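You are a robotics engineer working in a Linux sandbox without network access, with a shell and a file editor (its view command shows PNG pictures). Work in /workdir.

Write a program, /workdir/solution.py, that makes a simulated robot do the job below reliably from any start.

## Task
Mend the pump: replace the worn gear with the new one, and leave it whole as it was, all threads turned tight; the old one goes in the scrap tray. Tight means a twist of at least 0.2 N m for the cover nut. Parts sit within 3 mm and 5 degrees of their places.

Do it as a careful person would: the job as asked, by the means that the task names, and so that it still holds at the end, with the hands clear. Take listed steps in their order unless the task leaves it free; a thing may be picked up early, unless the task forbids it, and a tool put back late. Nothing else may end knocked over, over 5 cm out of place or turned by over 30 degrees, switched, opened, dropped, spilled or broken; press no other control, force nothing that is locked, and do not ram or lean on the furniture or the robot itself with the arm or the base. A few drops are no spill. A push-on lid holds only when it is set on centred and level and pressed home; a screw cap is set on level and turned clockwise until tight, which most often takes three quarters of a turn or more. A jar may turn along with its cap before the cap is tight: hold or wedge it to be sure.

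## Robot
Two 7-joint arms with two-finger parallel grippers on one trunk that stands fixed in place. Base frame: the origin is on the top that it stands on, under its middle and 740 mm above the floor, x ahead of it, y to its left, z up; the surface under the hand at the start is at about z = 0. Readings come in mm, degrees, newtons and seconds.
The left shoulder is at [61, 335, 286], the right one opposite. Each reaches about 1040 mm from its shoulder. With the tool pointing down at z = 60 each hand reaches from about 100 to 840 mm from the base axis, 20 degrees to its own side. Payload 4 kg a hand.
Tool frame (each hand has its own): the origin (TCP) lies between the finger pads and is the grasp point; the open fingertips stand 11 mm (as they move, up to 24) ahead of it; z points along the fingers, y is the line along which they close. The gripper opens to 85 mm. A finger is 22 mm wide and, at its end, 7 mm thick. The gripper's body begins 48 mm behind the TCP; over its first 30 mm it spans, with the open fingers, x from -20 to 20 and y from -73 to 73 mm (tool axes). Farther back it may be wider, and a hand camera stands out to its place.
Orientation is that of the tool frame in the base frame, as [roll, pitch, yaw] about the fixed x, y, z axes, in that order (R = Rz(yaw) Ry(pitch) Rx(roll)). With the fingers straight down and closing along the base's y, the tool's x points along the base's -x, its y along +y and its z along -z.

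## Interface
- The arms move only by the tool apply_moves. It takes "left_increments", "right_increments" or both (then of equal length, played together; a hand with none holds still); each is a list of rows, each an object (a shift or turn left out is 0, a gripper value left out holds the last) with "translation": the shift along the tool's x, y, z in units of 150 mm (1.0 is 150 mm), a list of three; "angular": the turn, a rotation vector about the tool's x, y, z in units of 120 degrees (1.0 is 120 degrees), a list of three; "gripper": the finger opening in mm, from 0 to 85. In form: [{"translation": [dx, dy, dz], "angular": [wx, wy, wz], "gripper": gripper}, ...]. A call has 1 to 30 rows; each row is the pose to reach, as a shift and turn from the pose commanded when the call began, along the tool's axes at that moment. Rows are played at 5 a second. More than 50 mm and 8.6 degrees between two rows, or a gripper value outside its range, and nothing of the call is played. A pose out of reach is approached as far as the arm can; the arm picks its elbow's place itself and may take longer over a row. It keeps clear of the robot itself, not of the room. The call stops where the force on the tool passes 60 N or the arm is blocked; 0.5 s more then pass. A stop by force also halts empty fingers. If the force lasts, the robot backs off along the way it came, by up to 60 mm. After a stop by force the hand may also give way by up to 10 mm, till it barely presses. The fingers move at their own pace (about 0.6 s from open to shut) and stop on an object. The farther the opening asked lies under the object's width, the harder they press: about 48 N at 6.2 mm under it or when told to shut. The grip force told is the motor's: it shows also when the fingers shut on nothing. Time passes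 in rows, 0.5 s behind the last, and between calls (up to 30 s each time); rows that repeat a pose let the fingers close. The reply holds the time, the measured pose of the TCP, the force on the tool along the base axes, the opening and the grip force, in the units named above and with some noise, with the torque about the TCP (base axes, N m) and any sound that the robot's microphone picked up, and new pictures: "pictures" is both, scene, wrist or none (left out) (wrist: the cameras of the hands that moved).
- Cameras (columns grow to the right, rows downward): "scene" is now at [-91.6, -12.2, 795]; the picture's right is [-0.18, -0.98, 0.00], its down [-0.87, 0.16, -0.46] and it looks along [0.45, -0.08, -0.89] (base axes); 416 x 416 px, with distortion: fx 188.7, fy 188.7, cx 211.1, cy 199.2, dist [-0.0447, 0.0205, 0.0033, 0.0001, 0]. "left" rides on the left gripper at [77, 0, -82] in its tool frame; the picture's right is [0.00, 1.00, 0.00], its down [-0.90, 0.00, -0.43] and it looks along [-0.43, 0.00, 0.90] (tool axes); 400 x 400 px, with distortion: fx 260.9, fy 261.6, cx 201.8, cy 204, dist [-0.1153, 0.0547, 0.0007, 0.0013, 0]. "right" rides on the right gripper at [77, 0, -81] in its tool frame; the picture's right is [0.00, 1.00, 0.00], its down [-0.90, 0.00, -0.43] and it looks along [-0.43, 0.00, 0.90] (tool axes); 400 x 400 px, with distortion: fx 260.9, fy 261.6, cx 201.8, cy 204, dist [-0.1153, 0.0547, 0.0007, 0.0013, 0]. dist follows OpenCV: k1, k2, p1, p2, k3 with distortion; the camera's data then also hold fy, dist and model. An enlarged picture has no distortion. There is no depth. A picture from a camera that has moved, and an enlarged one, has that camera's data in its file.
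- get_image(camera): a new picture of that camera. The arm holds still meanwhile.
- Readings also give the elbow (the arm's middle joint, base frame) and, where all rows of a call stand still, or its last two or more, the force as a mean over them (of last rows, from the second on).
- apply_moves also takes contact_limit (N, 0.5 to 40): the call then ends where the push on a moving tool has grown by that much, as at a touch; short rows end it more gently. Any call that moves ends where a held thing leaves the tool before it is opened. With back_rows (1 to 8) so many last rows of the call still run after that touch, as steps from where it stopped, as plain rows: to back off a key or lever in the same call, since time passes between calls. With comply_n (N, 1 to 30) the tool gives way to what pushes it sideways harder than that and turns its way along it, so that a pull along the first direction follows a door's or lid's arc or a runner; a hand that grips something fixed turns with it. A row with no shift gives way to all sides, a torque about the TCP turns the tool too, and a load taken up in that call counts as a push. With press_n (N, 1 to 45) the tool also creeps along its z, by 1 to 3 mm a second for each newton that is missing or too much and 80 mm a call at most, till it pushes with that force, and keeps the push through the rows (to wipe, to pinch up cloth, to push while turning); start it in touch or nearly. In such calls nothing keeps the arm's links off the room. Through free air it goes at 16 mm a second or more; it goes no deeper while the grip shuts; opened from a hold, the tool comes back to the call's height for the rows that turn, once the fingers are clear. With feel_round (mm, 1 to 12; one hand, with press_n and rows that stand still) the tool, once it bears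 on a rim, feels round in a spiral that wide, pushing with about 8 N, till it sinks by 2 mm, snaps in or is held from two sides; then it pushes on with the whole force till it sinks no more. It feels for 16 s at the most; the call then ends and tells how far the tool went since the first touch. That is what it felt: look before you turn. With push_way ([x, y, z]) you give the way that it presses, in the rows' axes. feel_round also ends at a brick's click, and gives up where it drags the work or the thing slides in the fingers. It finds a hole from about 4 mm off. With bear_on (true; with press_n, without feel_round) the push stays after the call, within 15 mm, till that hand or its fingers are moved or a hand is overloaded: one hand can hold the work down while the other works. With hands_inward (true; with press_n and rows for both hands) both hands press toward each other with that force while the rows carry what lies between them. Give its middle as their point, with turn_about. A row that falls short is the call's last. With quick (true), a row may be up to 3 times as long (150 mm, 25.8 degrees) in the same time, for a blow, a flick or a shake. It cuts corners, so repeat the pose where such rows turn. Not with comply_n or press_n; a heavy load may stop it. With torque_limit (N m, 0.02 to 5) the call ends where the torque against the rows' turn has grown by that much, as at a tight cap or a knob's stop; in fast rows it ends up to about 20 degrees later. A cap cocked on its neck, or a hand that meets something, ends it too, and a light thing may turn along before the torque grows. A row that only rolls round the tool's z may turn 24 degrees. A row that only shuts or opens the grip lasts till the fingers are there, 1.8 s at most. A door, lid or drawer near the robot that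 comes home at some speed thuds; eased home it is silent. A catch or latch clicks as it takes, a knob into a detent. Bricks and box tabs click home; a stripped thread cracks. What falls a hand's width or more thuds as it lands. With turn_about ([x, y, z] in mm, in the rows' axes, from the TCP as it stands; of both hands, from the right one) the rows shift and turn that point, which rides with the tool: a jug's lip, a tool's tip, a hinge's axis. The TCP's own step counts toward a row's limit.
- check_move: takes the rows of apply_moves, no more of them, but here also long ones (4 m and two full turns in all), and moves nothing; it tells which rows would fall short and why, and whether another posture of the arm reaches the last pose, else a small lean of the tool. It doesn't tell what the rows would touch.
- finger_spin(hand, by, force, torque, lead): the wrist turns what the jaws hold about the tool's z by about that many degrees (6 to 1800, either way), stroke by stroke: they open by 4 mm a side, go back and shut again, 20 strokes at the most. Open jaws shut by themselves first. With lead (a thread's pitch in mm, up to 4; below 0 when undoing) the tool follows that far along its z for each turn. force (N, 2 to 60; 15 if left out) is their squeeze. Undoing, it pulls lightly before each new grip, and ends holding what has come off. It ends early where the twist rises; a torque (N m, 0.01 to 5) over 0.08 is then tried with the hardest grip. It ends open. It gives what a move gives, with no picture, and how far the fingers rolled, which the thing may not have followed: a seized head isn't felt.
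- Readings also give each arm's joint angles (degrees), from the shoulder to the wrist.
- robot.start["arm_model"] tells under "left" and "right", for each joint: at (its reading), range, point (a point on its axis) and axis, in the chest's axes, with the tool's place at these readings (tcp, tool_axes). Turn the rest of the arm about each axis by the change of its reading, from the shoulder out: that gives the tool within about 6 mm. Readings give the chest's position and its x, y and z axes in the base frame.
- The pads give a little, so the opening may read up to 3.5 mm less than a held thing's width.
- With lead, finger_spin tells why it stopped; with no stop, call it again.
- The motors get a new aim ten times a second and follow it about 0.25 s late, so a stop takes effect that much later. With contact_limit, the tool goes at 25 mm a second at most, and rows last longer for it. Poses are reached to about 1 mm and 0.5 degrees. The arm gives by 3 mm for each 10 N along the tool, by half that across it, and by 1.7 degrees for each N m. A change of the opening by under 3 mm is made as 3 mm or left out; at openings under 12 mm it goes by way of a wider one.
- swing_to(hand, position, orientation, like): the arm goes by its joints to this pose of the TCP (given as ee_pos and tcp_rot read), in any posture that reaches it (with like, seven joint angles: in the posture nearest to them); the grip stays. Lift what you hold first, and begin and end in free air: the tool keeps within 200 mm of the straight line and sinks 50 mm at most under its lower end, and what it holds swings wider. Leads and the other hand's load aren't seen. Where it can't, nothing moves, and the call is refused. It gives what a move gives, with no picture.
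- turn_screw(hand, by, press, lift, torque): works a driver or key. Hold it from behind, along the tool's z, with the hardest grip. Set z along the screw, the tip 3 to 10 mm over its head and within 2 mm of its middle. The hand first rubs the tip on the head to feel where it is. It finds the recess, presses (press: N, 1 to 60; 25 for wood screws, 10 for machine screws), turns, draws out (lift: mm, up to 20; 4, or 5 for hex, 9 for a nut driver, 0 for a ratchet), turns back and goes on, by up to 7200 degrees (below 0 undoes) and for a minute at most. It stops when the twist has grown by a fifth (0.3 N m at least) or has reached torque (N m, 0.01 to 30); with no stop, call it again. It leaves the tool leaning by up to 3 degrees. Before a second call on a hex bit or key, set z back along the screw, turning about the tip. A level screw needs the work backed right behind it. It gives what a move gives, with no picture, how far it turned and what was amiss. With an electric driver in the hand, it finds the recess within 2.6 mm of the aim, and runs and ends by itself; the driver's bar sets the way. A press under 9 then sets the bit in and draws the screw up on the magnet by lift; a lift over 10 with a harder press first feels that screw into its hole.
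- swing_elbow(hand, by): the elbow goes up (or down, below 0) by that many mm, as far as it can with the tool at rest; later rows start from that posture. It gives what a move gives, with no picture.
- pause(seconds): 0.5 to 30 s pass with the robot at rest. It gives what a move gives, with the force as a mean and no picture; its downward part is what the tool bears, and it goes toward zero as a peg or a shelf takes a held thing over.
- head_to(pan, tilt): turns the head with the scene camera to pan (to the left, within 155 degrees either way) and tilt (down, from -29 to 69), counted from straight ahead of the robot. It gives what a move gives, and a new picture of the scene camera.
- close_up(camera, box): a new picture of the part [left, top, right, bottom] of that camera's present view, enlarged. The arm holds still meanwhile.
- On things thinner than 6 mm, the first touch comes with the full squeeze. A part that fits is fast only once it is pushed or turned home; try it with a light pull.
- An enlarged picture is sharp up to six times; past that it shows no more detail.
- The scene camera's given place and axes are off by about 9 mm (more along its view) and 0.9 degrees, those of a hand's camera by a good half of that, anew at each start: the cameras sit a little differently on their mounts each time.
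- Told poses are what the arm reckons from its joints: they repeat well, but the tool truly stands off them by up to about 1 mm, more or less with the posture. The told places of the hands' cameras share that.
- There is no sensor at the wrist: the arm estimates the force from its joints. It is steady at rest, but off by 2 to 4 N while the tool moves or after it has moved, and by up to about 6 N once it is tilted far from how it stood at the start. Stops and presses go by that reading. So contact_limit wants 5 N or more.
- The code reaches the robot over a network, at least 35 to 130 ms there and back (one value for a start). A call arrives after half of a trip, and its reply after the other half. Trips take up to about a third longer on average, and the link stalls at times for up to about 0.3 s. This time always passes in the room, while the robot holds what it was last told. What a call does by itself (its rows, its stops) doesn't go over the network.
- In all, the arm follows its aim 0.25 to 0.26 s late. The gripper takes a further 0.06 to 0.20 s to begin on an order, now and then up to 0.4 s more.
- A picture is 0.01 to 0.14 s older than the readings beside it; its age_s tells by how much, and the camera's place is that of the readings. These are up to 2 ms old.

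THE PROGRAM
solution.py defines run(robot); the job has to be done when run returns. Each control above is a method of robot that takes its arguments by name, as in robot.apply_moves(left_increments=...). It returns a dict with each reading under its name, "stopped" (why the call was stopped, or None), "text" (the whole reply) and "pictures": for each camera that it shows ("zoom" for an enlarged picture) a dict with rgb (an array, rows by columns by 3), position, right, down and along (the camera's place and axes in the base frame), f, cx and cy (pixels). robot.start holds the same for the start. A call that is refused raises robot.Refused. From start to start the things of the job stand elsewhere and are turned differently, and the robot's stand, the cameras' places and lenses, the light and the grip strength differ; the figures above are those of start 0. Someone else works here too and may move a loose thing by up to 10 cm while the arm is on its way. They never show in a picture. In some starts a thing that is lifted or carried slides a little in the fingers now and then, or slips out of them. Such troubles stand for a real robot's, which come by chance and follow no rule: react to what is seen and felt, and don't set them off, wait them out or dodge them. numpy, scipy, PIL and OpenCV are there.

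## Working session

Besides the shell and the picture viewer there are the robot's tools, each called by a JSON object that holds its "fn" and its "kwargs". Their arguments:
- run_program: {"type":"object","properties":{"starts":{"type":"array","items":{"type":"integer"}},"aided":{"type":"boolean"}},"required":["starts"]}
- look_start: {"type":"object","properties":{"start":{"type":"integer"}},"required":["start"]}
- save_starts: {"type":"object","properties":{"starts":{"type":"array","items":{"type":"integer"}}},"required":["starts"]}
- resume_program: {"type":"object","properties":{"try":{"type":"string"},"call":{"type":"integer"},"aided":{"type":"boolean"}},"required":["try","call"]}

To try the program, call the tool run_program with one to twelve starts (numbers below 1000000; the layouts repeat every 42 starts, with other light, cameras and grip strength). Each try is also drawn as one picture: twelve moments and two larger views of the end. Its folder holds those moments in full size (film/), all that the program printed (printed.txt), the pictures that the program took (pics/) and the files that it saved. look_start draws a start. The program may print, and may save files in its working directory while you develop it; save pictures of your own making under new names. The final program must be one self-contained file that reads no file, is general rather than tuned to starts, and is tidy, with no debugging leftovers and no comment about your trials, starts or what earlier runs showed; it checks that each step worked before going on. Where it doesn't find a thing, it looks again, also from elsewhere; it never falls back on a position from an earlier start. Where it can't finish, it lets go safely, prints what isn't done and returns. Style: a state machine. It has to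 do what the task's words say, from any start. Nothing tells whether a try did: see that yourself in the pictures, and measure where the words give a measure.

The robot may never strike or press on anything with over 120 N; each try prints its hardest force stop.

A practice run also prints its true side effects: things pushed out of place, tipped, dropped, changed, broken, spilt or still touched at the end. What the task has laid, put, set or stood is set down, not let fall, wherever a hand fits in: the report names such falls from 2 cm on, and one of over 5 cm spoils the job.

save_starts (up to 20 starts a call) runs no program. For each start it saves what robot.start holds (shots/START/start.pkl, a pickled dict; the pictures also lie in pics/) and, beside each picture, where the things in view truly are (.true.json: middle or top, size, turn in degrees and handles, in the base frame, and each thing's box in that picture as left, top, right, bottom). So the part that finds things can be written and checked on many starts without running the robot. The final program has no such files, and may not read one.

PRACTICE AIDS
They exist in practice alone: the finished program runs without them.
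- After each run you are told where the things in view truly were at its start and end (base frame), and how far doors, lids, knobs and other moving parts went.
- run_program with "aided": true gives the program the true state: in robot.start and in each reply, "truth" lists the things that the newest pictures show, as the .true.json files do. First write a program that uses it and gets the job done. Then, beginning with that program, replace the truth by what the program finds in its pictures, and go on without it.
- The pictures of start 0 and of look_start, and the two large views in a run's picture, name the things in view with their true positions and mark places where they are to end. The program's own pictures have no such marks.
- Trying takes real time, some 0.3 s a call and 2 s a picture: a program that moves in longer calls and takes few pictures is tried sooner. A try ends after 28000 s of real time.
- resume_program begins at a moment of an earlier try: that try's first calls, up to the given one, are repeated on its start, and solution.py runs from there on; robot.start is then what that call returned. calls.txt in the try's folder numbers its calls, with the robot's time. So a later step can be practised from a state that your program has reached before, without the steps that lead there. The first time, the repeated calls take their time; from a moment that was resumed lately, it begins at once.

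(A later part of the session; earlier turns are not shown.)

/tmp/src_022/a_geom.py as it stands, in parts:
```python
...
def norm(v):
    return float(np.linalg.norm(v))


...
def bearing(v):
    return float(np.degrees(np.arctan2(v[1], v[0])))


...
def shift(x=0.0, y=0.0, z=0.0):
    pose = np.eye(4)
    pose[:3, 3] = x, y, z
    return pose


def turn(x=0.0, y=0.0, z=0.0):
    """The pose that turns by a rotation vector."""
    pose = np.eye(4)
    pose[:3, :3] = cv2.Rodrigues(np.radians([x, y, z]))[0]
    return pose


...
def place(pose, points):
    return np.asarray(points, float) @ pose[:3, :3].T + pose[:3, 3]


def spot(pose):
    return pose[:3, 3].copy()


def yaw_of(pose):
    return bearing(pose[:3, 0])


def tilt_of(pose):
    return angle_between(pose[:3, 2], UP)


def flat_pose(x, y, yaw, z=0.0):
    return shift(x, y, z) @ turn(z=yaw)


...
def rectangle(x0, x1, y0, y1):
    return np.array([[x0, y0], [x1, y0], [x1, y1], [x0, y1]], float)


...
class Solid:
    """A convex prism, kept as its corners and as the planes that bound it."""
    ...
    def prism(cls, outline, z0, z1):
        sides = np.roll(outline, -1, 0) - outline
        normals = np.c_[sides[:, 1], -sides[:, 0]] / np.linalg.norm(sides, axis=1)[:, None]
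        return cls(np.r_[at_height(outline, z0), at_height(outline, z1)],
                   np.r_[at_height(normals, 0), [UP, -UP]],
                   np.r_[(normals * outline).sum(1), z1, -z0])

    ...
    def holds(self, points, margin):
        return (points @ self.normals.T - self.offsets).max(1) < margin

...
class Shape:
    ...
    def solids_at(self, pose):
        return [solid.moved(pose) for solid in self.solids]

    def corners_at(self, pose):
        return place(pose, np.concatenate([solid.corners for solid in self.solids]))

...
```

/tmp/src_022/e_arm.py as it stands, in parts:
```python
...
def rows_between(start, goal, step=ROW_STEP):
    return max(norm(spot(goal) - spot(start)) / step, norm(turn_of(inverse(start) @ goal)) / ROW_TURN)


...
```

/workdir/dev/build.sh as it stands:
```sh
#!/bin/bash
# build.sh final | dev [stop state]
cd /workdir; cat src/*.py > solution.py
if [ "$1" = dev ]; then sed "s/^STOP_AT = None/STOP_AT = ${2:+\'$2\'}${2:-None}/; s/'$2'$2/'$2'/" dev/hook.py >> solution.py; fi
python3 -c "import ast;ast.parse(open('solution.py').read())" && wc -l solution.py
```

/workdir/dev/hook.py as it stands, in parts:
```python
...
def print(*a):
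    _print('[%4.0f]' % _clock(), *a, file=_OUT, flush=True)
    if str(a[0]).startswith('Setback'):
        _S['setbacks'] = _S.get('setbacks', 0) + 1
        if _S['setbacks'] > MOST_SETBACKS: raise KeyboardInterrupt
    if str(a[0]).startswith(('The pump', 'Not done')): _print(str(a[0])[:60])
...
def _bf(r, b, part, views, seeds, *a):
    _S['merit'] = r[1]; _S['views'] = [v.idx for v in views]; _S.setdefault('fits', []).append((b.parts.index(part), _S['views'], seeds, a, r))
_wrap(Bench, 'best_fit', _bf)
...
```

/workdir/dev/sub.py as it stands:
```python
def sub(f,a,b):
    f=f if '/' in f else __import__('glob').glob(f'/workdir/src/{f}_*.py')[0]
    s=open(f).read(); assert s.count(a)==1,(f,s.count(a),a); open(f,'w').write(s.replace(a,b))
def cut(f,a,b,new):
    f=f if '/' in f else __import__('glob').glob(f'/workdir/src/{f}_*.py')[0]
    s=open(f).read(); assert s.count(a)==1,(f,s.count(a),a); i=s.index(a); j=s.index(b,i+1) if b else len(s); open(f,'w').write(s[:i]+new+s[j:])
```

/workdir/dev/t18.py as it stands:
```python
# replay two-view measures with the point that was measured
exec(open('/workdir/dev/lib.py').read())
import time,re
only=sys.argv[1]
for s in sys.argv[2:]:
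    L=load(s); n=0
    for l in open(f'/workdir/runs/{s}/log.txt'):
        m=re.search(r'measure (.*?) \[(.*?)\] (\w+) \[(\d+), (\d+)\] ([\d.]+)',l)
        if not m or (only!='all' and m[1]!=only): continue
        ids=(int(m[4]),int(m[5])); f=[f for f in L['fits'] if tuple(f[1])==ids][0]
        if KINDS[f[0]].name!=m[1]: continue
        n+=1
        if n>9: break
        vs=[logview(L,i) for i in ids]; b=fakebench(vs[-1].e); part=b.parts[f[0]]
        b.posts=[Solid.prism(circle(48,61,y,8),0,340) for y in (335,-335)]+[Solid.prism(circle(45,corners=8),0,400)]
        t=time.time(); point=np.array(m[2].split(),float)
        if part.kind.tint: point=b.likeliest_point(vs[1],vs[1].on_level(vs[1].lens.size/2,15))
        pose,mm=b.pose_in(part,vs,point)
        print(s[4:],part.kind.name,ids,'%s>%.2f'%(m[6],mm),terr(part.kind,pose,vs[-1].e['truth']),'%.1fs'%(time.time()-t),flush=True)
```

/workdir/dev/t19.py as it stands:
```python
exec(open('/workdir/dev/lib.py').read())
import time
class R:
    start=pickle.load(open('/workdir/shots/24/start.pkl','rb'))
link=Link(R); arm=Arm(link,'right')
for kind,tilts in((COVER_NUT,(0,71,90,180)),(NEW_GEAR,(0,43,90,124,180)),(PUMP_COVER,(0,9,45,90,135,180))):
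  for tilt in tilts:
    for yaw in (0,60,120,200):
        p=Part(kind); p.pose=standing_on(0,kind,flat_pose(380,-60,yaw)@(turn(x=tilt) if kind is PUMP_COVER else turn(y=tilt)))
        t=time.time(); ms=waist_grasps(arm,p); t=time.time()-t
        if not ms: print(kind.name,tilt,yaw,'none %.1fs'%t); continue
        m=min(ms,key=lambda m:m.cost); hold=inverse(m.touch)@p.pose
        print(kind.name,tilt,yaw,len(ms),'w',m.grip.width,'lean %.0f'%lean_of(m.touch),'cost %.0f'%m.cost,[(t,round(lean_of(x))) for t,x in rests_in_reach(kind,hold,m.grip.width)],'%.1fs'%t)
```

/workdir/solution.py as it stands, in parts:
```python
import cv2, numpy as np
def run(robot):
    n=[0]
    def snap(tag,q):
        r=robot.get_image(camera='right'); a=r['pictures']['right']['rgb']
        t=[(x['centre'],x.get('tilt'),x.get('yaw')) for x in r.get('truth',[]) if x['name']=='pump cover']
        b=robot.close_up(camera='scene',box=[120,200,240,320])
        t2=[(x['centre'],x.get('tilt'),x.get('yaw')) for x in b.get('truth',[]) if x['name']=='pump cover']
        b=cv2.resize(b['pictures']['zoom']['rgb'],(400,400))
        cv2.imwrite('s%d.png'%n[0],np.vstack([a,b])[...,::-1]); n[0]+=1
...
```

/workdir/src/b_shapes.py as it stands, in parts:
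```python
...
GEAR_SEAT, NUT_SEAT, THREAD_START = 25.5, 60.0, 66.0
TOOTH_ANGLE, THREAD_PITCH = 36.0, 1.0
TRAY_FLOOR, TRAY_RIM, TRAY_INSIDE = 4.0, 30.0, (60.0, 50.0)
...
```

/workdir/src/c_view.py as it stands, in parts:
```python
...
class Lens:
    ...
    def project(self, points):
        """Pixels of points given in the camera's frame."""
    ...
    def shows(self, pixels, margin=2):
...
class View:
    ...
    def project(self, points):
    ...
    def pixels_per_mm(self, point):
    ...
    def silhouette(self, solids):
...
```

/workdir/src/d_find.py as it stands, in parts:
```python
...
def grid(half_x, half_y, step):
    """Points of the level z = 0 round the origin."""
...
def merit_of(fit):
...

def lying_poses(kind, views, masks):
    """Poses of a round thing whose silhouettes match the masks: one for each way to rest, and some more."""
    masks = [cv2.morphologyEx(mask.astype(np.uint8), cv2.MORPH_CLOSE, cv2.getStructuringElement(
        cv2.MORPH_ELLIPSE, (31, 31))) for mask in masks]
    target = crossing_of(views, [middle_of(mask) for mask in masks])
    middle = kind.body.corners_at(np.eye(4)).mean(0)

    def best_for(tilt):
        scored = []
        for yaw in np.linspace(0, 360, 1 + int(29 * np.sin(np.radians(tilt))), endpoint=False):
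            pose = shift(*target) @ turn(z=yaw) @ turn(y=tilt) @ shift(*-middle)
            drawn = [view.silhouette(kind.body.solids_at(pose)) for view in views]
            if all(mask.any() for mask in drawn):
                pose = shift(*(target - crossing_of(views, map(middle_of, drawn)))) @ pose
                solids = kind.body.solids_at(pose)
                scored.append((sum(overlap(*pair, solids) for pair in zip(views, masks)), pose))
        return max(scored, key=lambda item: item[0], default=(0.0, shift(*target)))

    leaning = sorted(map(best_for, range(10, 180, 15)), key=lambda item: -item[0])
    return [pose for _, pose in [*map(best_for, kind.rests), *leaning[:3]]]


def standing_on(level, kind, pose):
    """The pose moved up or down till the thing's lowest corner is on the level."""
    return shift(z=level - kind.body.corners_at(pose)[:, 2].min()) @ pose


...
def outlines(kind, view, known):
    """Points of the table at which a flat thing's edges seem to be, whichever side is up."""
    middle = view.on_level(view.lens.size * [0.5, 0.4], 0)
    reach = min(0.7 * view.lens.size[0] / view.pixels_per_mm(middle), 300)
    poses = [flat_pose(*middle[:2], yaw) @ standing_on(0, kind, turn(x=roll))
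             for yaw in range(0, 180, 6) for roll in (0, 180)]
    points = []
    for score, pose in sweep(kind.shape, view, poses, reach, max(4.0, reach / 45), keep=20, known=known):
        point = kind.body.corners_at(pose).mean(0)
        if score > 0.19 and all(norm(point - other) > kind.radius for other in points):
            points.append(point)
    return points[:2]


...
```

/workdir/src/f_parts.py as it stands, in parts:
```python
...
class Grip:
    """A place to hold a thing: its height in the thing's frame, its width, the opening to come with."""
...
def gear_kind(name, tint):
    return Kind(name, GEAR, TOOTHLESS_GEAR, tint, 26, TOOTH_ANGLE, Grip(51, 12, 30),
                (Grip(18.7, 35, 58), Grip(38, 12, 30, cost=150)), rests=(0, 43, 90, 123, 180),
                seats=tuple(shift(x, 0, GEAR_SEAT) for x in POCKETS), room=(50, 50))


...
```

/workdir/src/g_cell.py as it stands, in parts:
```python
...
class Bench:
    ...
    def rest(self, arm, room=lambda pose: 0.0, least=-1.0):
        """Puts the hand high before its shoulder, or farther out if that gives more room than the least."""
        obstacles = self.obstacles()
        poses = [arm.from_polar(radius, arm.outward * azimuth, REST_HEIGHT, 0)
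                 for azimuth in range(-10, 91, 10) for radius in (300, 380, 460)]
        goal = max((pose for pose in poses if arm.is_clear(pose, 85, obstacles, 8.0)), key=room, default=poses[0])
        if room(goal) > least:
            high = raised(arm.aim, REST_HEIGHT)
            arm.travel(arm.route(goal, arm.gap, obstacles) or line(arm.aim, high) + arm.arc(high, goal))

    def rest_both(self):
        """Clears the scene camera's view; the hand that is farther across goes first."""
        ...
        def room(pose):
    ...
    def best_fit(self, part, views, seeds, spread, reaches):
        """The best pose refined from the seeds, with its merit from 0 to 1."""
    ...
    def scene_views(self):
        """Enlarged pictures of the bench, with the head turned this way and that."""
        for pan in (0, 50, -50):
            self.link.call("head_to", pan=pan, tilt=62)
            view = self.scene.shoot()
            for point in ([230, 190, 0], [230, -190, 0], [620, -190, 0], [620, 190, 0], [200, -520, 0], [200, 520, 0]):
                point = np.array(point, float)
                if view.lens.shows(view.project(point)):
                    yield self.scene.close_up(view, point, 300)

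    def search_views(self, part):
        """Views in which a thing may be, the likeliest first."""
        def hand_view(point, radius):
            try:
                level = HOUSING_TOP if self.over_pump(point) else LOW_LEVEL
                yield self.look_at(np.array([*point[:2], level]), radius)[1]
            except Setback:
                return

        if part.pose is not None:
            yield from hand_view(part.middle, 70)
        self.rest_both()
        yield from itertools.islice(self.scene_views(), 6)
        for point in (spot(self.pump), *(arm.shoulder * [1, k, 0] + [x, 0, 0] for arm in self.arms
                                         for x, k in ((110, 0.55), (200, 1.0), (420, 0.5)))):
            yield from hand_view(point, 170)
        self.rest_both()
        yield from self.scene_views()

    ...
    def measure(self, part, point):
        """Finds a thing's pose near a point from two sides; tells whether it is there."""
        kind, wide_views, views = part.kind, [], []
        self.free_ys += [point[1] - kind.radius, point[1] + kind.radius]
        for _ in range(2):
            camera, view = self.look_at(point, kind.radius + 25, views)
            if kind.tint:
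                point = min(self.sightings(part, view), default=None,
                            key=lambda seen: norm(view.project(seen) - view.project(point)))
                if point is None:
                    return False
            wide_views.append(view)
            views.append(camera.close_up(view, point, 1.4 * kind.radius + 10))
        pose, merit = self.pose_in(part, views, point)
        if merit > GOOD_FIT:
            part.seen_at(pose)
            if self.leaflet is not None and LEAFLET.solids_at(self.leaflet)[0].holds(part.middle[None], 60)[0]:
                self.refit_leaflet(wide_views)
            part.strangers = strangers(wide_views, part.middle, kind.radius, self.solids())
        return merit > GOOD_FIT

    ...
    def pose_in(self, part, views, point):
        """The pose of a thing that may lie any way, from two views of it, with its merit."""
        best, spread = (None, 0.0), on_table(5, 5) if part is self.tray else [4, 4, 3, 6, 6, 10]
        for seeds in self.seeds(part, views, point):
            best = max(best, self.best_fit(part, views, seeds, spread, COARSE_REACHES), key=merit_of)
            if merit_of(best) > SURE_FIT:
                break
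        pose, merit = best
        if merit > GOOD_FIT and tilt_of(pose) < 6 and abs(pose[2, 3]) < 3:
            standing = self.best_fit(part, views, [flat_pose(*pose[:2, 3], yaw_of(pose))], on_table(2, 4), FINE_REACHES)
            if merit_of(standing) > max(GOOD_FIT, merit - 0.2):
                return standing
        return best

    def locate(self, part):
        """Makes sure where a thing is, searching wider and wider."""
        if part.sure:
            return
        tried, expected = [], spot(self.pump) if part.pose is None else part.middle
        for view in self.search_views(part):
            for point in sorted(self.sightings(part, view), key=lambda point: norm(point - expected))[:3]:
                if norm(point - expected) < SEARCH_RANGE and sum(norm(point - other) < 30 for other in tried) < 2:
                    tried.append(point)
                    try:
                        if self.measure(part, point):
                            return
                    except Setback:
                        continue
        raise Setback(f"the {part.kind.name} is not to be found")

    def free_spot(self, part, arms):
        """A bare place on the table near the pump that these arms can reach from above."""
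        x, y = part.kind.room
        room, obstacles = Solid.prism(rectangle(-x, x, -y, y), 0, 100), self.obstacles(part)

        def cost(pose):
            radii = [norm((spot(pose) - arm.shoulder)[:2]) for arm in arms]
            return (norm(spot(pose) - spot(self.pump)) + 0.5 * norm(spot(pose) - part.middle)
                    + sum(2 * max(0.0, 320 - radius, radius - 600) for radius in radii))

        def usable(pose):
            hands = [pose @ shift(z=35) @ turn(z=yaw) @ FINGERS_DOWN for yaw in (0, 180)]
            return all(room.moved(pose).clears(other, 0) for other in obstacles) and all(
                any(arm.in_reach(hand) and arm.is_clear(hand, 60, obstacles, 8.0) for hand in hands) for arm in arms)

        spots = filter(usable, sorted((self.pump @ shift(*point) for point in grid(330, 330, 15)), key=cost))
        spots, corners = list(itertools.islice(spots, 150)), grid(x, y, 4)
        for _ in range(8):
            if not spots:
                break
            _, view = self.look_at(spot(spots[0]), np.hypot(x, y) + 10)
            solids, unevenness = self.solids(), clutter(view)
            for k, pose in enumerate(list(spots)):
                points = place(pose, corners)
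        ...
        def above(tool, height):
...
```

View /tmp/a.png

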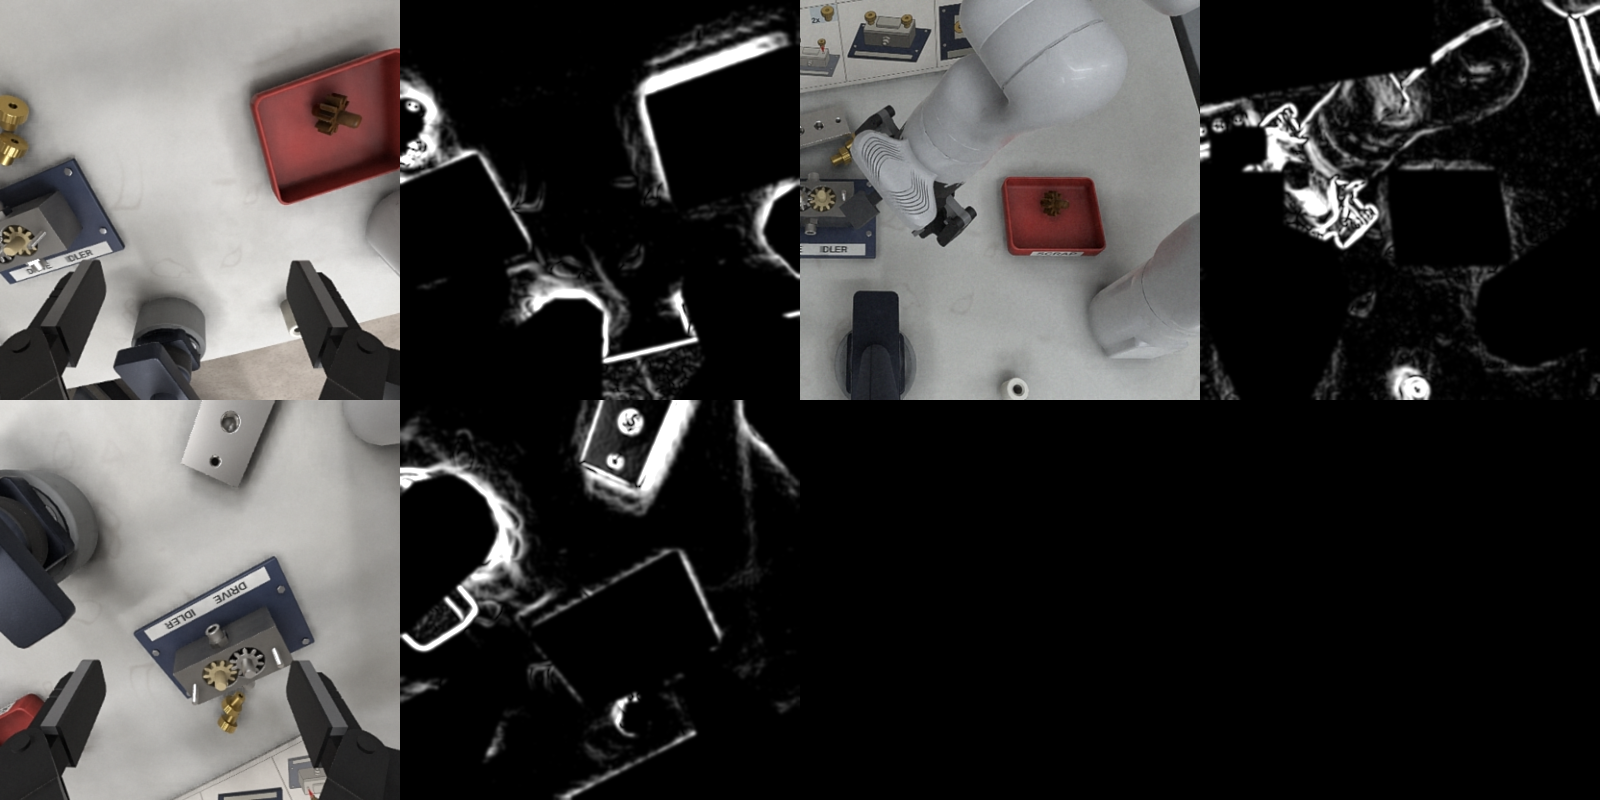

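```bash
cd /workdir; cat > /tmp/e.py <<'E'
exec(open('dev/sub.py').read())
sub('d','''        if score > 0.19 and all(norm(point - other) > kind.radius for other in points):
''','''        if (score > 0.19 and all(norm(point - other) > kind.radius for other in points)
                and not any(solid.holds(point[None] * [1, 1, 0], 2.0)[0] for solid in known)):
''')
sub('g','''        if room(goal) > least:
''','''        if room(goal) > least and rows_between(arm.aim, goal) > 0.5:
''')
sub('g','''                if view.lens.shows(view.project(point)):
                    yield self.scene''','''                if view.lens.shows(view.project(point)):
                    self.rest_both()
                    yield self.scene''')
sub('g','''        self.rest_both()
        yield from itertools''','''        yield from itertools''')
sub('g','''        self.rest_both()
        yield from self.scene_views()''','''        yield from self.scene_views()''')
sub('g','''                break
        pose, merit = best
''','''                break
        for _ in range(2):
            if POOR_FIT < merit_of(best) < SURE_FIT:
                best = max(best, self.best_fit(part, views, shaken(part.kind, best[0]), spread, COARSE_REACHES[1:]),
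                           key=merit_of)
        pose, merit = best
''')
sub('d','def standing_on(level, kind, pose):','''def shaken(kind, pose):
    """Poses a little higher or lower than this one, and leaning a little otherwise."""
    middle = kind.body.corners_at(pose).mean(0)
    return [shift(*middle) @ shift(z=rise) @ turn(x, y) @ shift(*-middle) @ pose
            for rise in (-4, 4) for x, y in ((12, 0), (-12, 0), (0, 12), (0, -12))]


def standing_on(level, kind, pose):''')
E
python3 /tmp/e.py; sed -i 's/if n>9: break/if n>7: break/' dev/t18.py; (python3 dev/t18.py 'new gear' 022_start36; python3 dev/t18.py 'worn gear' 022_start16; python3 dev/t18.py 'cover' 021_start34 021_start35) > /tmp/o1 2>&1 & python3 dev/t18.py cover 022_start36 022_start35 > /tmp/o2 2>&1; wait; cat /tmp/o1 /tmp/o2
```

```text
start36 new gear (14, 16) 0.90>0.90 err [-0.87 -0.36 -0.5 ] dyaw -0.5 tilt 0.0/0 5.5s
start36 new gear (57, 59) 0.48>0.84 err [0.49 0.69 2.95] dyaw -6.0 tilt 69.2/70 26.3s
start36 new gear (61, 63) 0.00>0.00 no truth 17.9s
start36 new gear (67, 69) 0.51>0.85 err [2.51 4.53 0.54] dyaw -5.9 tilt 110.8/70 5.8s
start36 new gear (77, 79) 0.00>0.00 no truth 16.4s
start36 new gear (84, 86) 0.48>0.89 err [ 2.06  4.76 -0.12] dyaw -6.3 tilt 110.7/70 6.5s
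start36 new gear (109, 111) 0.22>0.00 no truth 0.0s
start16 worn gear (46, 48) 0.51>0.92 err [ 1.24 -2.05 -4.93] dyaw 2.1 tilt 166.5/13 26.5s
start34 cover (35, 37) 0.84>0.84 err [-0.26 -0.37  0.46] dyaw -0.0 tilt 0.5/0 0.1s
start34 cover (134, 136) 0.63>0.75 err [ 0.33  0.27 -0.3 ] dyaw 0.1 tilt 8.8/9 1.6s
start35 cover (34, 36) 0.63>0.80 err [ 0.06 -1.2   0.74] dyaw -0.0 tilt 9.9/9 7.0s
start35 cover (89, 91) 0.81>0.81 err [-0.13  0.2   0.  ] dyaw 0.4 tilt 0.0/0 1.4s
start35 cover (95, 97) 0.81>0.81 err [-0.53 -0.37 -0.  ] dyaw 0.3 tilt 0.0/0 0.2s
start35 cover (101, 103) 0.82>0.82 err [-0.65 -0.    0.  ] dyaw 0.3 tilt 0.0/0 0.2s
start35 cover (107, 109) 0.82>0.82 err [-0.41 -0.23  0.  ] dyaw 0.3 tilt 0.0/0 0.2s
start35 cover (113, 115) 0.81>0.81 err [-0.55 -0.25 -0.  ] dyaw 0.3 tilt 0.0/0 0.2s
start35 cover (119, 121) 0.81>0.81 err [-0.68 -0.17  0.  ] dyaw 0.3 tilt 0.0/0 0.2s
start36 cover (404, 406) 0.41>0.42 err [166.57  27.49  62.4 ] dyaw -15.3 tilt 85.0/180 14.6s
start36 cover (408, 410) 0.43>0.43 err [  71.22 -317.08    5.9 ] dyaw -15.2 tilt 139.7/180 6.6s
start36 cover (412, 414) 0.41>0.42 err [ 150.37 -309.02   11.5 ] dyaw -15.0 tilt 107.8/180 6.6s
start36 cover (418, 420) 0.47>0.48 err [74.71 39.45 61.61] dyaw -16.8 tilt 108.3/180 15.8s
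start36 cover (425, 427) 0.39>0.39 err [172.6   27.66  14.77] dyaw -16.1 tilt 89.3/180 15.8s
start36 cover (429, 431) 0.44>0.44 err [  72.75 -317.02    3.72] dyaw -15.2 tilt 162.4/180 6.0s
start36 cover (433, 435) 0.55>0.55 err [  71.48 -314.56    6.49] dyaw -15.0 tilt 148.2/180 9.2s
start35 cover (34, 36) 0.84>0.84 err [ 0.24 -0.7   0.  ] dyaw 0.1 tilt 0.0/0 1.6s
start35 cover (81, 83) 0.36>0.55 no truth 16.8s
start35 cover (85, 87) 0.42>0.43 no truth 7.0s
start35 cover (89, 91) 0.41>0.41 no truth 7.5s
start35 cover (95, 97) 0.39>0.38 no truth 15.0s
start35 cover (103, 105) 0.50>0.50 no truth 8.3s
start35 cover (107, 109) 0.49>0.49 no truth 8.4s
```

```bash
cd /workdir; cat > /tmp/e.py <<'E'
exec(open('dev/sub.py').read())
sub('g','''        pose, merit = best
        if merit > GOOD_FIT and''','''        if part.kind.shape is GEAR and merit_of(best) > POOR_FIT and tilt_of(best[0]) > 6:
            other_way = best[0] @ shift(z=WHEEL_HEIGHT) @ turn(x=180) @ shift(z=-WHEEL_HEIGHT)
            o = self.best_fit(part, views, [other_way], spread, FINE_REACHES); print('   flip %.2f %.2f'%(best[1],o[1]),end='')
            best = max(best, o, key=merit_of)
        pose, merit = best
        if merit > GOOD_FIT and''')
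sub('b','TOOTH_ANGLE, THREAD_PITCH = 36.0, 1.0','WHEEL_HEIGHT, TOOTH_ANGLE, THREAD_PITCH = 18.7, 36.0, 1.0')
sub('f','Grip(18.7, 35, 58)','Grip(WHEEL_HEIGHT, 35, 58)')
E
python3 /tmp/e.py; (python3 dev/t18.py 'new gear' 022_start36 022_start{16,24,25,28,34} ; python3 dev/t18.py 'worn gear' 022_start16 ) > /tmp/o1 2>&1 & (python3 dev/t18.py 'worn gear' 022_start{9,23,24,25,28,33,34,35,37,38};python3 dev/t18.py 'new gear' 022_start{9,23,33,37,38} ) > /tmp/o2 2>&1; wait; cat /tmp/o1 /tmp/o2 | grep flip
```

```text
   flip 0.84 0.85start36 new gear (57, 59) 0.48>0.85 err [3.24 5.11 0.69] dyaw -6.2 tilt 110.7/70 26.8s
   flip 0.85 0.81start36 new gear (67, 69) 0.51>0.85 err [2.51 4.53 0.54] dyaw -5.9 tilt 110.8/70 6.0s
   flip 0.89 0.84start36 new gear (84, 86) 0.48>0.89 err [ 2.06  4.76 -0.12] dyaw -6.3 tilt 110.7/70 6.7s
   flip 0.76 0.66start16 new gear (63, 65) 0.76>0.76 err [-0.54 -0.76  1.84] dyaw -1.5 tilt 90.5/90 6.4s
   flip 0.85 0.00start16 new gear (74, 76) 0.85>0.85 err [-0.04 -1.    1.08] dyaw -7.8 tilt 43.7/43 0.9s
   flip 0.82 0.34start25 new gear (66, 68) 0.82>0.82 err [0.73 0.27 1.33] dyaw -0.3 tilt 42.6/43 5.6s
   flip 0.80 0.78start28 new gear (73, 75) 0.80>0.80 err [-0.88 -0.48  2.33] dyaw -0.3 tilt 89.9/90 5.5s
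   flip 0.89 0.00start34 new gear (71, 73) 0.89>0.89 err [-0.37 -0.04  0.16] dyaw -0.5 tilt 42.8/43 5.1s
   flip 0.92 0.90start16 worn gear (46, 48) 0.51>0.92 err [ 1.24 -2.05 -4.93] dyaw 2.1 tilt 166.5/13 21.6s
   flip 0.84 0.75start25 worn gear (49, 51) 0.84>0.84 err [ 0.17 -0.28  1.83] dyaw 0.4 tilt 123.4/124 6.0s
   flip 0.83 0.90start28 worn gear (56, 58) 0.83>0.90 err [-0.47 -0.43  1.7 ] dyaw -6.8 tilt 124.0/124 5.3s
   flip 0.83 0.74start35 worn gear (48, 50) 0.83>0.83 err [0.96 0.49 1.34] dyaw 2.6 tilt 89.6/90 6.1s
   flip 0.90 0.00start37 worn gear (52, 54) 0.90>0.90 err [-0.68 -0.45  0.47] dyaw -1.6 tilt 43.3/43 5.9s
   flip 0.83 0.73start38 worn gear (45, 47) 0.83>0.83 err [-2.18  0.72  2.25] dyaw 1.6 tilt 89.0/90 6.5s
   flip 0.85 0.74start9 new gear (72, 74) 0.85>0.85 err [0.84 0.41 2.65] dyaw -12.0 tilt 122.9/124 5.6s
   flip 0.90 0.00start9 new gear (83, 85) 0.90>0.90 err [ 0.53 -0.14  0.97] dyaw -1.6 tilt 42.6/43 5.5s
   flip 0.86 0.75start33 new gear (63, 65) 0.86>0.86 err [0.19 0.76 2.52] dyaw -2.7 tilt 124.3/124 5.6s
   flip 0.87 0.31start33 new gear (74, 76) 0.87>0.87 err [-0.41 -0.5   0.89] dyaw 14.0 tilt 43.6/43 0.9s
   flip 0.83 0.00start33 new gear (84, 86) 0.83>0.83 err [-0.44 -1.05  0.56] dyaw 14.1 tilt 43.5/43 0.8s
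   flip 0.86 0.40start37 new gear (69, 71) 0.86>0.86 err [-0.17 -0.75  1.21] dyaw -1.2 tilt 42.7/43 5.8s
   flip 0.80 0.71start38 new gear (56, 58) 0.80>0.80 err [-0.55  0.15  1.97] dyaw 9.8 tilt 88.3/90 6.3s
   flip 0.89 0.31start38 new gear (67, 69) 0.89>0.89 err [-1.51 -0.36  1.47] dyaw 1.7 tilt 43.1/43 1.1s
```

```bash
cd /workdir; cat > /tmp/e.py <<'E'
exec(open('dev/sub.py').read())
cut('g','''        if part.kind.shape is GEAR and''','''        pose, merit = best
        if merit > GOOD_FIT and''','''        if part.kind.shape is GEAR and merit_of(best) > POOR_FIT and tilt_of(best[0]) > 6:
            best = self.right_way_round(part, views, best)
''')
sub('g','''    def locate(self, part):''','''    def right_way_round(self, part, views, fit):
        """Of a gear's fit and its reverse, the one that leaves less of the shafts out."""
        reverse = fit[0] @ shift(z=WHEEL_HEIGHT) @ turn(x=180) @ shift(z=-WHEEL_HEIGHT)
        fits = [fit, self.best_fit(part, views, [reverse], [2, 2, 2, 4, 4, 10], FINE_REACHES)]
        print('   flip',[(round(m,2),p is not None and round(left_out(part.kind, views, p),3)) for p,m in fits],end='')
        return max((fit for fit in fits if fit[0] is not None),
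                   key=lambda fit: merit_of(fit) - 4 * left_out(part.kind, views, fit[0]))

    def locate(self, part):''')
sub('d','''def lying_poses(kind''','''def left_out(kind, views, pose):
    """How much of the thing's colour shows just outside its silhouette, as a share of that."""
    shares = []
    for view in views:
        drawn = view.silhouette(kind.body.solids_at(pose))
        off = cv2.distanceTransform(1 - drawn, cv2.DIST_L2, 3) / view.pixels_per_mm(spot(pose))
        shares.append(kind.tint(view)[(off > 1.5) & (off < 8)].sum() / max(drawn.sum(), 1))
    return float(np.mean(shares))


def lying_poses(kind''')
E
python3 /tmp/e.py; (python3 dev/t18.py 'new gear' 022_start36 022_start{16,24,25,28,34} ; python3 dev/t18.py 'worn gear' 022_start16 ) > /tmp/o1 2>&1 & (python3 dev/t18.py 'worn gear' 022_start{9,23,24,25,28,33,34,35,37,38} 021_start34;python3 dev/t18.py 'new gear' 022_start{9,23,33,37,38} ) > /tmp/o2 2>&1; wait; cat /tmp/o1 /tmp/o2 | grep -i "flip\|error"
```

```text
   flip [(0.84, 0.073), (0.85, 0.116)]start36 new gear (57, 59) 0.48>0.84 err [0.49 0.69 2.95] dyaw -6.0 tilt 69.2/70 28.2s
   flip [(0.85, 0.105), (0.81, 0.068)]start36 new gear (67, 69) 0.51>0.81 err [-0.29  0.11  2.54] dyaw -5.8 tilt 69.4/70 7.6s
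   flip [(0.89, 0.095), (0.84, 0.057)]start36 new gear (84, 86) 0.48>0.84 err [-0.73  0.4   1.71] dyaw -6.3 tilt 69.8/70 7.1s
   flip [(0.76, 0.0), (0.66, 0.049)]start16 new gear (63, 65) 0.76>0.76 err [-0.54 -0.76  1.84] dyaw -1.5 tilt 90.5/90 6.1s
   flip [(0.85, 0.001), (0.0, False)]start16 new gear (74, 76) 0.85>0.85 err [-0.04 -1.    1.08] dyaw -7.8 tilt 43.7/43 1.1s
   flip [(0.82, 0.0), (0.3, 0.009)]start25 new gear (66, 68) 0.82>0.82 err [0.73 0.27 1.33] dyaw -0.3 tilt 42.6/43 6.3s
   flip [(0.8, 0.001), (0.78, 0.043)]start28 new gear (73, 75) 0.80>0.80 err [-0.88 -0.48  2.33] dyaw -0.3 tilt 89.9/90 6.0s
   flip [(0.89, 0.0), (0.0, False)]start34 new gear (71, 73) 0.89>0.89 err [-0.37 -0.04  0.16] dyaw -0.5 tilt 42.8/43 6.3s
   flip [(0.92, 0.007), (0.9, 0.003)]start16 worn gear (46, 48) 0.51>0.92 err [ 1.24 -2.05 -4.93] dyaw 2.1 tilt 166.5/13 26.3s
   flip [(0.84, 0.0), (0.74, 0.017)]start25 worn gear (49, 51) 0.84>0.84 err [ 0.17 -0.28  1.83] dyaw 0.4 tilt 123.4/124 6.0s
   flip [(0.83, 0.003), (0.91, 0.0)]start28 worn gear (56, 58) 0.83>0.91 err [-0.46 -0.42  1.73] dyaw -6.8 tilt 124.0/124 5.1s
   flip [(0.83, 0.0), (0.74, 0.036)]start35 worn gear (48, 50) 0.83>0.83 err [0.96 0.49 1.34] dyaw 2.6 tilt 89.6/90 6.6s
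   flip [(0.9, 0.0), (0.0, False)]start37 worn gear (52, 54) 0.90>0.90 err [-0.68 -0.45  0.47] dyaw -1.6 tilt 43.3/43 6.2s
   flip [(0.83, 0.116), (0.74, 0.162)]start38 worn gear (45, 47) 0.83>0.83 err [-2.18  0.72  2.25] dyaw 1.6 tilt 89.0/90 6.9s
   flip [(0.85, 0.001), (0.74, 0.028)]start9 new gear (72, 74) 0.85>0.85 err [0.84 0.41 2.65] dyaw -12.0 tilt 122.9/124 6.0s
   flip [(0.9, 0.0), (0.0, False)]start9 new gear (83, 85) 0.90>0.90 err [ 0.53 -0.14  0.97] dyaw -1.6 tilt 42.6/43 6.8s
   flip [(0.86, 0.0), (0.75, 0.036)]start33 new gear (63, 65) 0.86>0.86 err [0.19 0.76 2.52] dyaw -2.7 tilt 124.3/124 6.2s
   flip [(0.87, 0.0), (0.0, False)]start33 new gear (74, 76) 0.87>0.87 err [-0.41 -0.5   0.89] dyaw 14.0 tilt 43.6/43 1.1s
   flip [(0.83, 0.001), (0.0, False)]start33 new gear (84, 86) 0.83>0.83 err [-0.44 -1.05  0.56] dyaw 14.1 tilt 43.5/43 1.0s
   flip [(0.86, 0.001), (0.0, False)]start37 new gear (69, 71) 0.86>0.86 err [-0.17 -0.75  1.21] dyaw -1.2 tilt 42.7/43 6.1s
   flip [(0.8, 0.001), (0.72, 0.036)]start38 new gear (56, 58) 0.80>0.80 err [-0.55  0.15  1.97] dyaw 9.8 tilt 88.3/90 7.0s
   flip [(0.89, 0.0), (0.31, 0.009)]start38 new gear (67, 69) 0.89>0.89 err [-1.51 -0.36  1.47] dyaw 1.7 tilt 43.1/43 1.1s
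```

```bash
cd /workdir; cat > /tmp/e.py <<'E'
exec(open('dev/sub.py').read())
cut('g','''        """Of a gear's fit and its reverse''','''    def locate(self, part):''','''        """Of a gear's fit and its reverse, the one that leaves less of the shafts out; in doubt the upright one."""
        reverse = fit[0] @ shift(z=WHEEL_HEIGHT) @ turn(x=180) @ shift(z=-WHEEL_HEIGHT)
        fits = [fit, self.best_fit(part, views, [reverse], [2, 2, 2, 4, 4, 10], FINE_REACHES)]
        return max((fit for fit in fits if fit[0] is not None),
                   key=lambda fit: merit_of(fit) - 4 * left_out(part.kind, views, fit[0]) + 0.03 * fit[0][2, 2])

''')
s=open('dev/hook.py').read()
s=s.replace("_S['merit'] = r[1]; _S['views'] = [v.idx for v in views];","ids = [v.idx for v in views]; _S['merit'] = max(r[1], _S['merit']) if ids == _S.get('views') else r[1]; _S['views'] = ids;")
open('dev/hook.py','w').write(s)
E
python3 /tmp/e.py; python3 dev/t19.py | grep -v nut; python3 dev/t18.py 'cover nut' 022_start37 022_start38; dev/build.sh dev; cat dev/drops.py >> solution.py; python3 dev/fake.py 16 2>&1 | tail -3
```

```text
new gear 0 0 3385 w 35 lean 0 cost 44 [(0, 0), (43, 43)] 3.6s
new gear 0 60 3408 w 35 lean 0 cost 43 [(0, 0)] 3.5s
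new gear 0 120 3344 w 35 lean 0 cost 45 [(0, 0), (43, 43)] 3.4s
new gear 0 200 3414 w 35 lean 0 cost 44 [(0, 0)] 3.6s
new gear 43 0 866 w 35 lean 0 cost 95 [(0, 43), (43, 0), (90, 47)] 1.0s
new gear 43 60 620 w 35 lean 0 cost 105 [(0, 43), (43, 0), (90, 47)] 0.8s
new gear 43 120 1056 w 35 lean 0 cost 93 [(0, 43), (43, 0), (90, 47)] 1.2s
new gear 43 200 499 w 35 lean 20 cost 99 [(0, 23), (43, 20)] 0.7s
new gear 90 0 494 w 35 lean 44 cost 146 [(0, 46), (43, 3), (90, 44)] 0.7s
new gear 90 60 330 w 35 lean 44 cost 154 [(0, 46), (43, 3), (90, 44)] 0.5s
new gear 90 120 553 w 35 lean 44 cost 147 [(0, 46), (43, 3), (90, 44)] 0.7s
new gear 90 200 315 w 35 lean 47 cost 180 [(0, 46), (43, 3), (90, 44)] 0.5s
new gear 124 0 495 w 35 lean 36 cost 223 [(43, 45), (90, 2), (123, 35)] 0.7s
new gear 124 60 280 w 35 lean 36 cost 230 [(43, 45), (90, 2), (123, 35)] 0.5s
new gear 124 120 518 w 35 lean 36 cost 223 [(43, 45), (90, 2), (123, 35)] 0.8s
new gear 124 200 312 w 35 lean 28 cost 243 [(43, 53), (90, 6), (123, 27)] 0.4s
new gear 180 0 2066 w 35 lean 44 cost 314 [(90, 46), (123, 13), (180, 44)] 3.0s
new gear 180 60 2081 w 35 lean 44 cost 314 [(90, 46), (123, 13), (180, 44)] 3.0s
new gear 180 120 2032 w 35 lean 44 cost 313 [(90, 46), (123, 13), (180, 44)] 3.0s
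new gear 180 200 2084 w 35 lean 44 cost 314 [(90, 46), (123, 13), (180, 44)] 3.0s
cover 0 0 372 w 28 lean 0 cost 68 [(0, 0), (60, 60)] 0.6s
cover 0 60 297 w 58 lean 0 cost 59 [(0, 0), (60, 60)] 0.5s
cover 0 120 262 w 28 lean 0 cost 65 [(0, 0), (60, 60)] 0.4s
cover 0 200 301 w 58 lean 0 cost 67 [(0, 0)] 0.5s
cover 9 0 326 w 28 lean 9 cost 78 [(0, 0), (60, 60)] 0.6s
cover 9 60 322 w 58 lean 0 cost 68 [(0, 9), (60, 51)] 0.5s
cover 9 120 240 w 28 lean 9 cost 73 [(0, 0), (60, 60)] 0.4s
cover 9 200 326 w 58 lean 0 cost 76 [(0, 9), (60, 51)] 0.5s
cover 45 0 196 w 58 lean 44 cost 108 [(0, 1), (60, 59)] 0.3s
cover 45 60 196 w 58 lean 36 cost 109 [(0, 9), (60, 51)] 0.3s
cover 45 120 66 w 58 lean 36 cost 127 [(0, 9), (60, 51)] 0.1s
cover 45 200 196 w 58 lean 36 cost 117 [(0, 9), (60, 51)] 0.3s
cover 90 0 74 w 58 lean 44 cost 167 [(0, 46), (60, 14), (72, 26)] 0.2s
cover 90 60 74 w 58 lean 44 cost 169 [(0, 46), (60, 14), (72, 26)] 0.2s
cover 90 120 30 w 58 lean 44 cost 187 [(0, 46), (60, 14), (72, 26)] 0.1s
cover 90 200 74 w 58 lean 44 cost 178 [(0, 46), (60, 14), (72, 26)] 0.2s
cover 135 0 none 0.1s
cover 135 60 none 0.1s
cover 135 120 none 0.1s
cover 135 200 none 0.1s
cover 180 0 372 w 52 lean 52 cost 341 [(72, 56), (180, 52)] 0.6s
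cover 180 60 215 w 52 lean 0 cost 421 [(180, 0)] 0.4s
cover 180 120 378 w 52 lean 52 cost 332 [(72, 56), (180, 52)] 0.5s
cover 180 200 215 w 52 lean 0 cost 419 [(180, 0)] 0.4s
start37 cover nut (26, 28) 0.88>0.88 err [-0.5  -0.65 -1.18] dyaw 0.2 tilt 71.5/71 1.3s
start37 cover nut (136, 138) 0.44>0.00 no truth 0.0s
start37 cover nut (154, 156) 0.54>0.00 no truth 0.0s
start37 cover nut (154, 156) 0.54>0.00 no truth 0.0s
start37 cover nut (154, 156) 0.54>0.00 no truth 0.0s
start37 cover nut (187, 189) 0.46>0.00 no truth 0.0s
start37 cover nut (187, 189) 0.46>0.00 no truth 0.0s
start38 cover nut (92, 94) 0.83>0.83 err [-1.18 -0.01 -0.5 ] dyaw 1.0 tilt 0.0/0 1.4s
start38 cover nut (105, 107) 0.86>0.86 err [-1.51  0.8   0.18] dyaw 5.1 tilt 71.5/71 1.4s
2245 solution.py
right 4 [171.  98. 400.] [180.   0. -25.]
Not done:
('measure_pump', 0) setbacks 12
```

```bash
cd /workdir; cat > /tmp/e.py <<'E'
exec(open('dev/sub.py').read())
sub('g','''        """A bare place on the table near the pump that these arms can reach from above."""
        x, y = part.kind.room
        room, obstacles = Solid.prism(rectangle(-x, x, -y, y), 0, 100), self.obstacles(part)

''','''        """A bare place on the table near the pump that these arms can reach from above."""
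        to_flip = part is self.cover and tilt_of(part.pose) > 90
        x, y = np.add(part.kind.room, [25 * to_flip, 0])
        room, obstacles = Solid.prism(rectangle(-x, x, -y, y), 0, 100), self.obstacles(part)

        def spot_at(point):
            """Square to the pump; but across the arm for a flip, since the hand leans best sideways."""
            yaw = bearing(point - self.worker.shoulder) + 90 if to_flip else yaw_of(self.pump)
            return flat_pose(*point[:2], yaw)

''')
sub('g','sorted((self.pump @ shift(*point) for point in grid(330, 330, 15)), key=cost))','sorted(map(spot_at, place(self.pump, grid(330, 330, 15))), key=cost))')
E
python3 /tmp/e.py; dev/build.sh dev; cat dev/drops.py >> solution.py
```

```text
2251 solution.py
```

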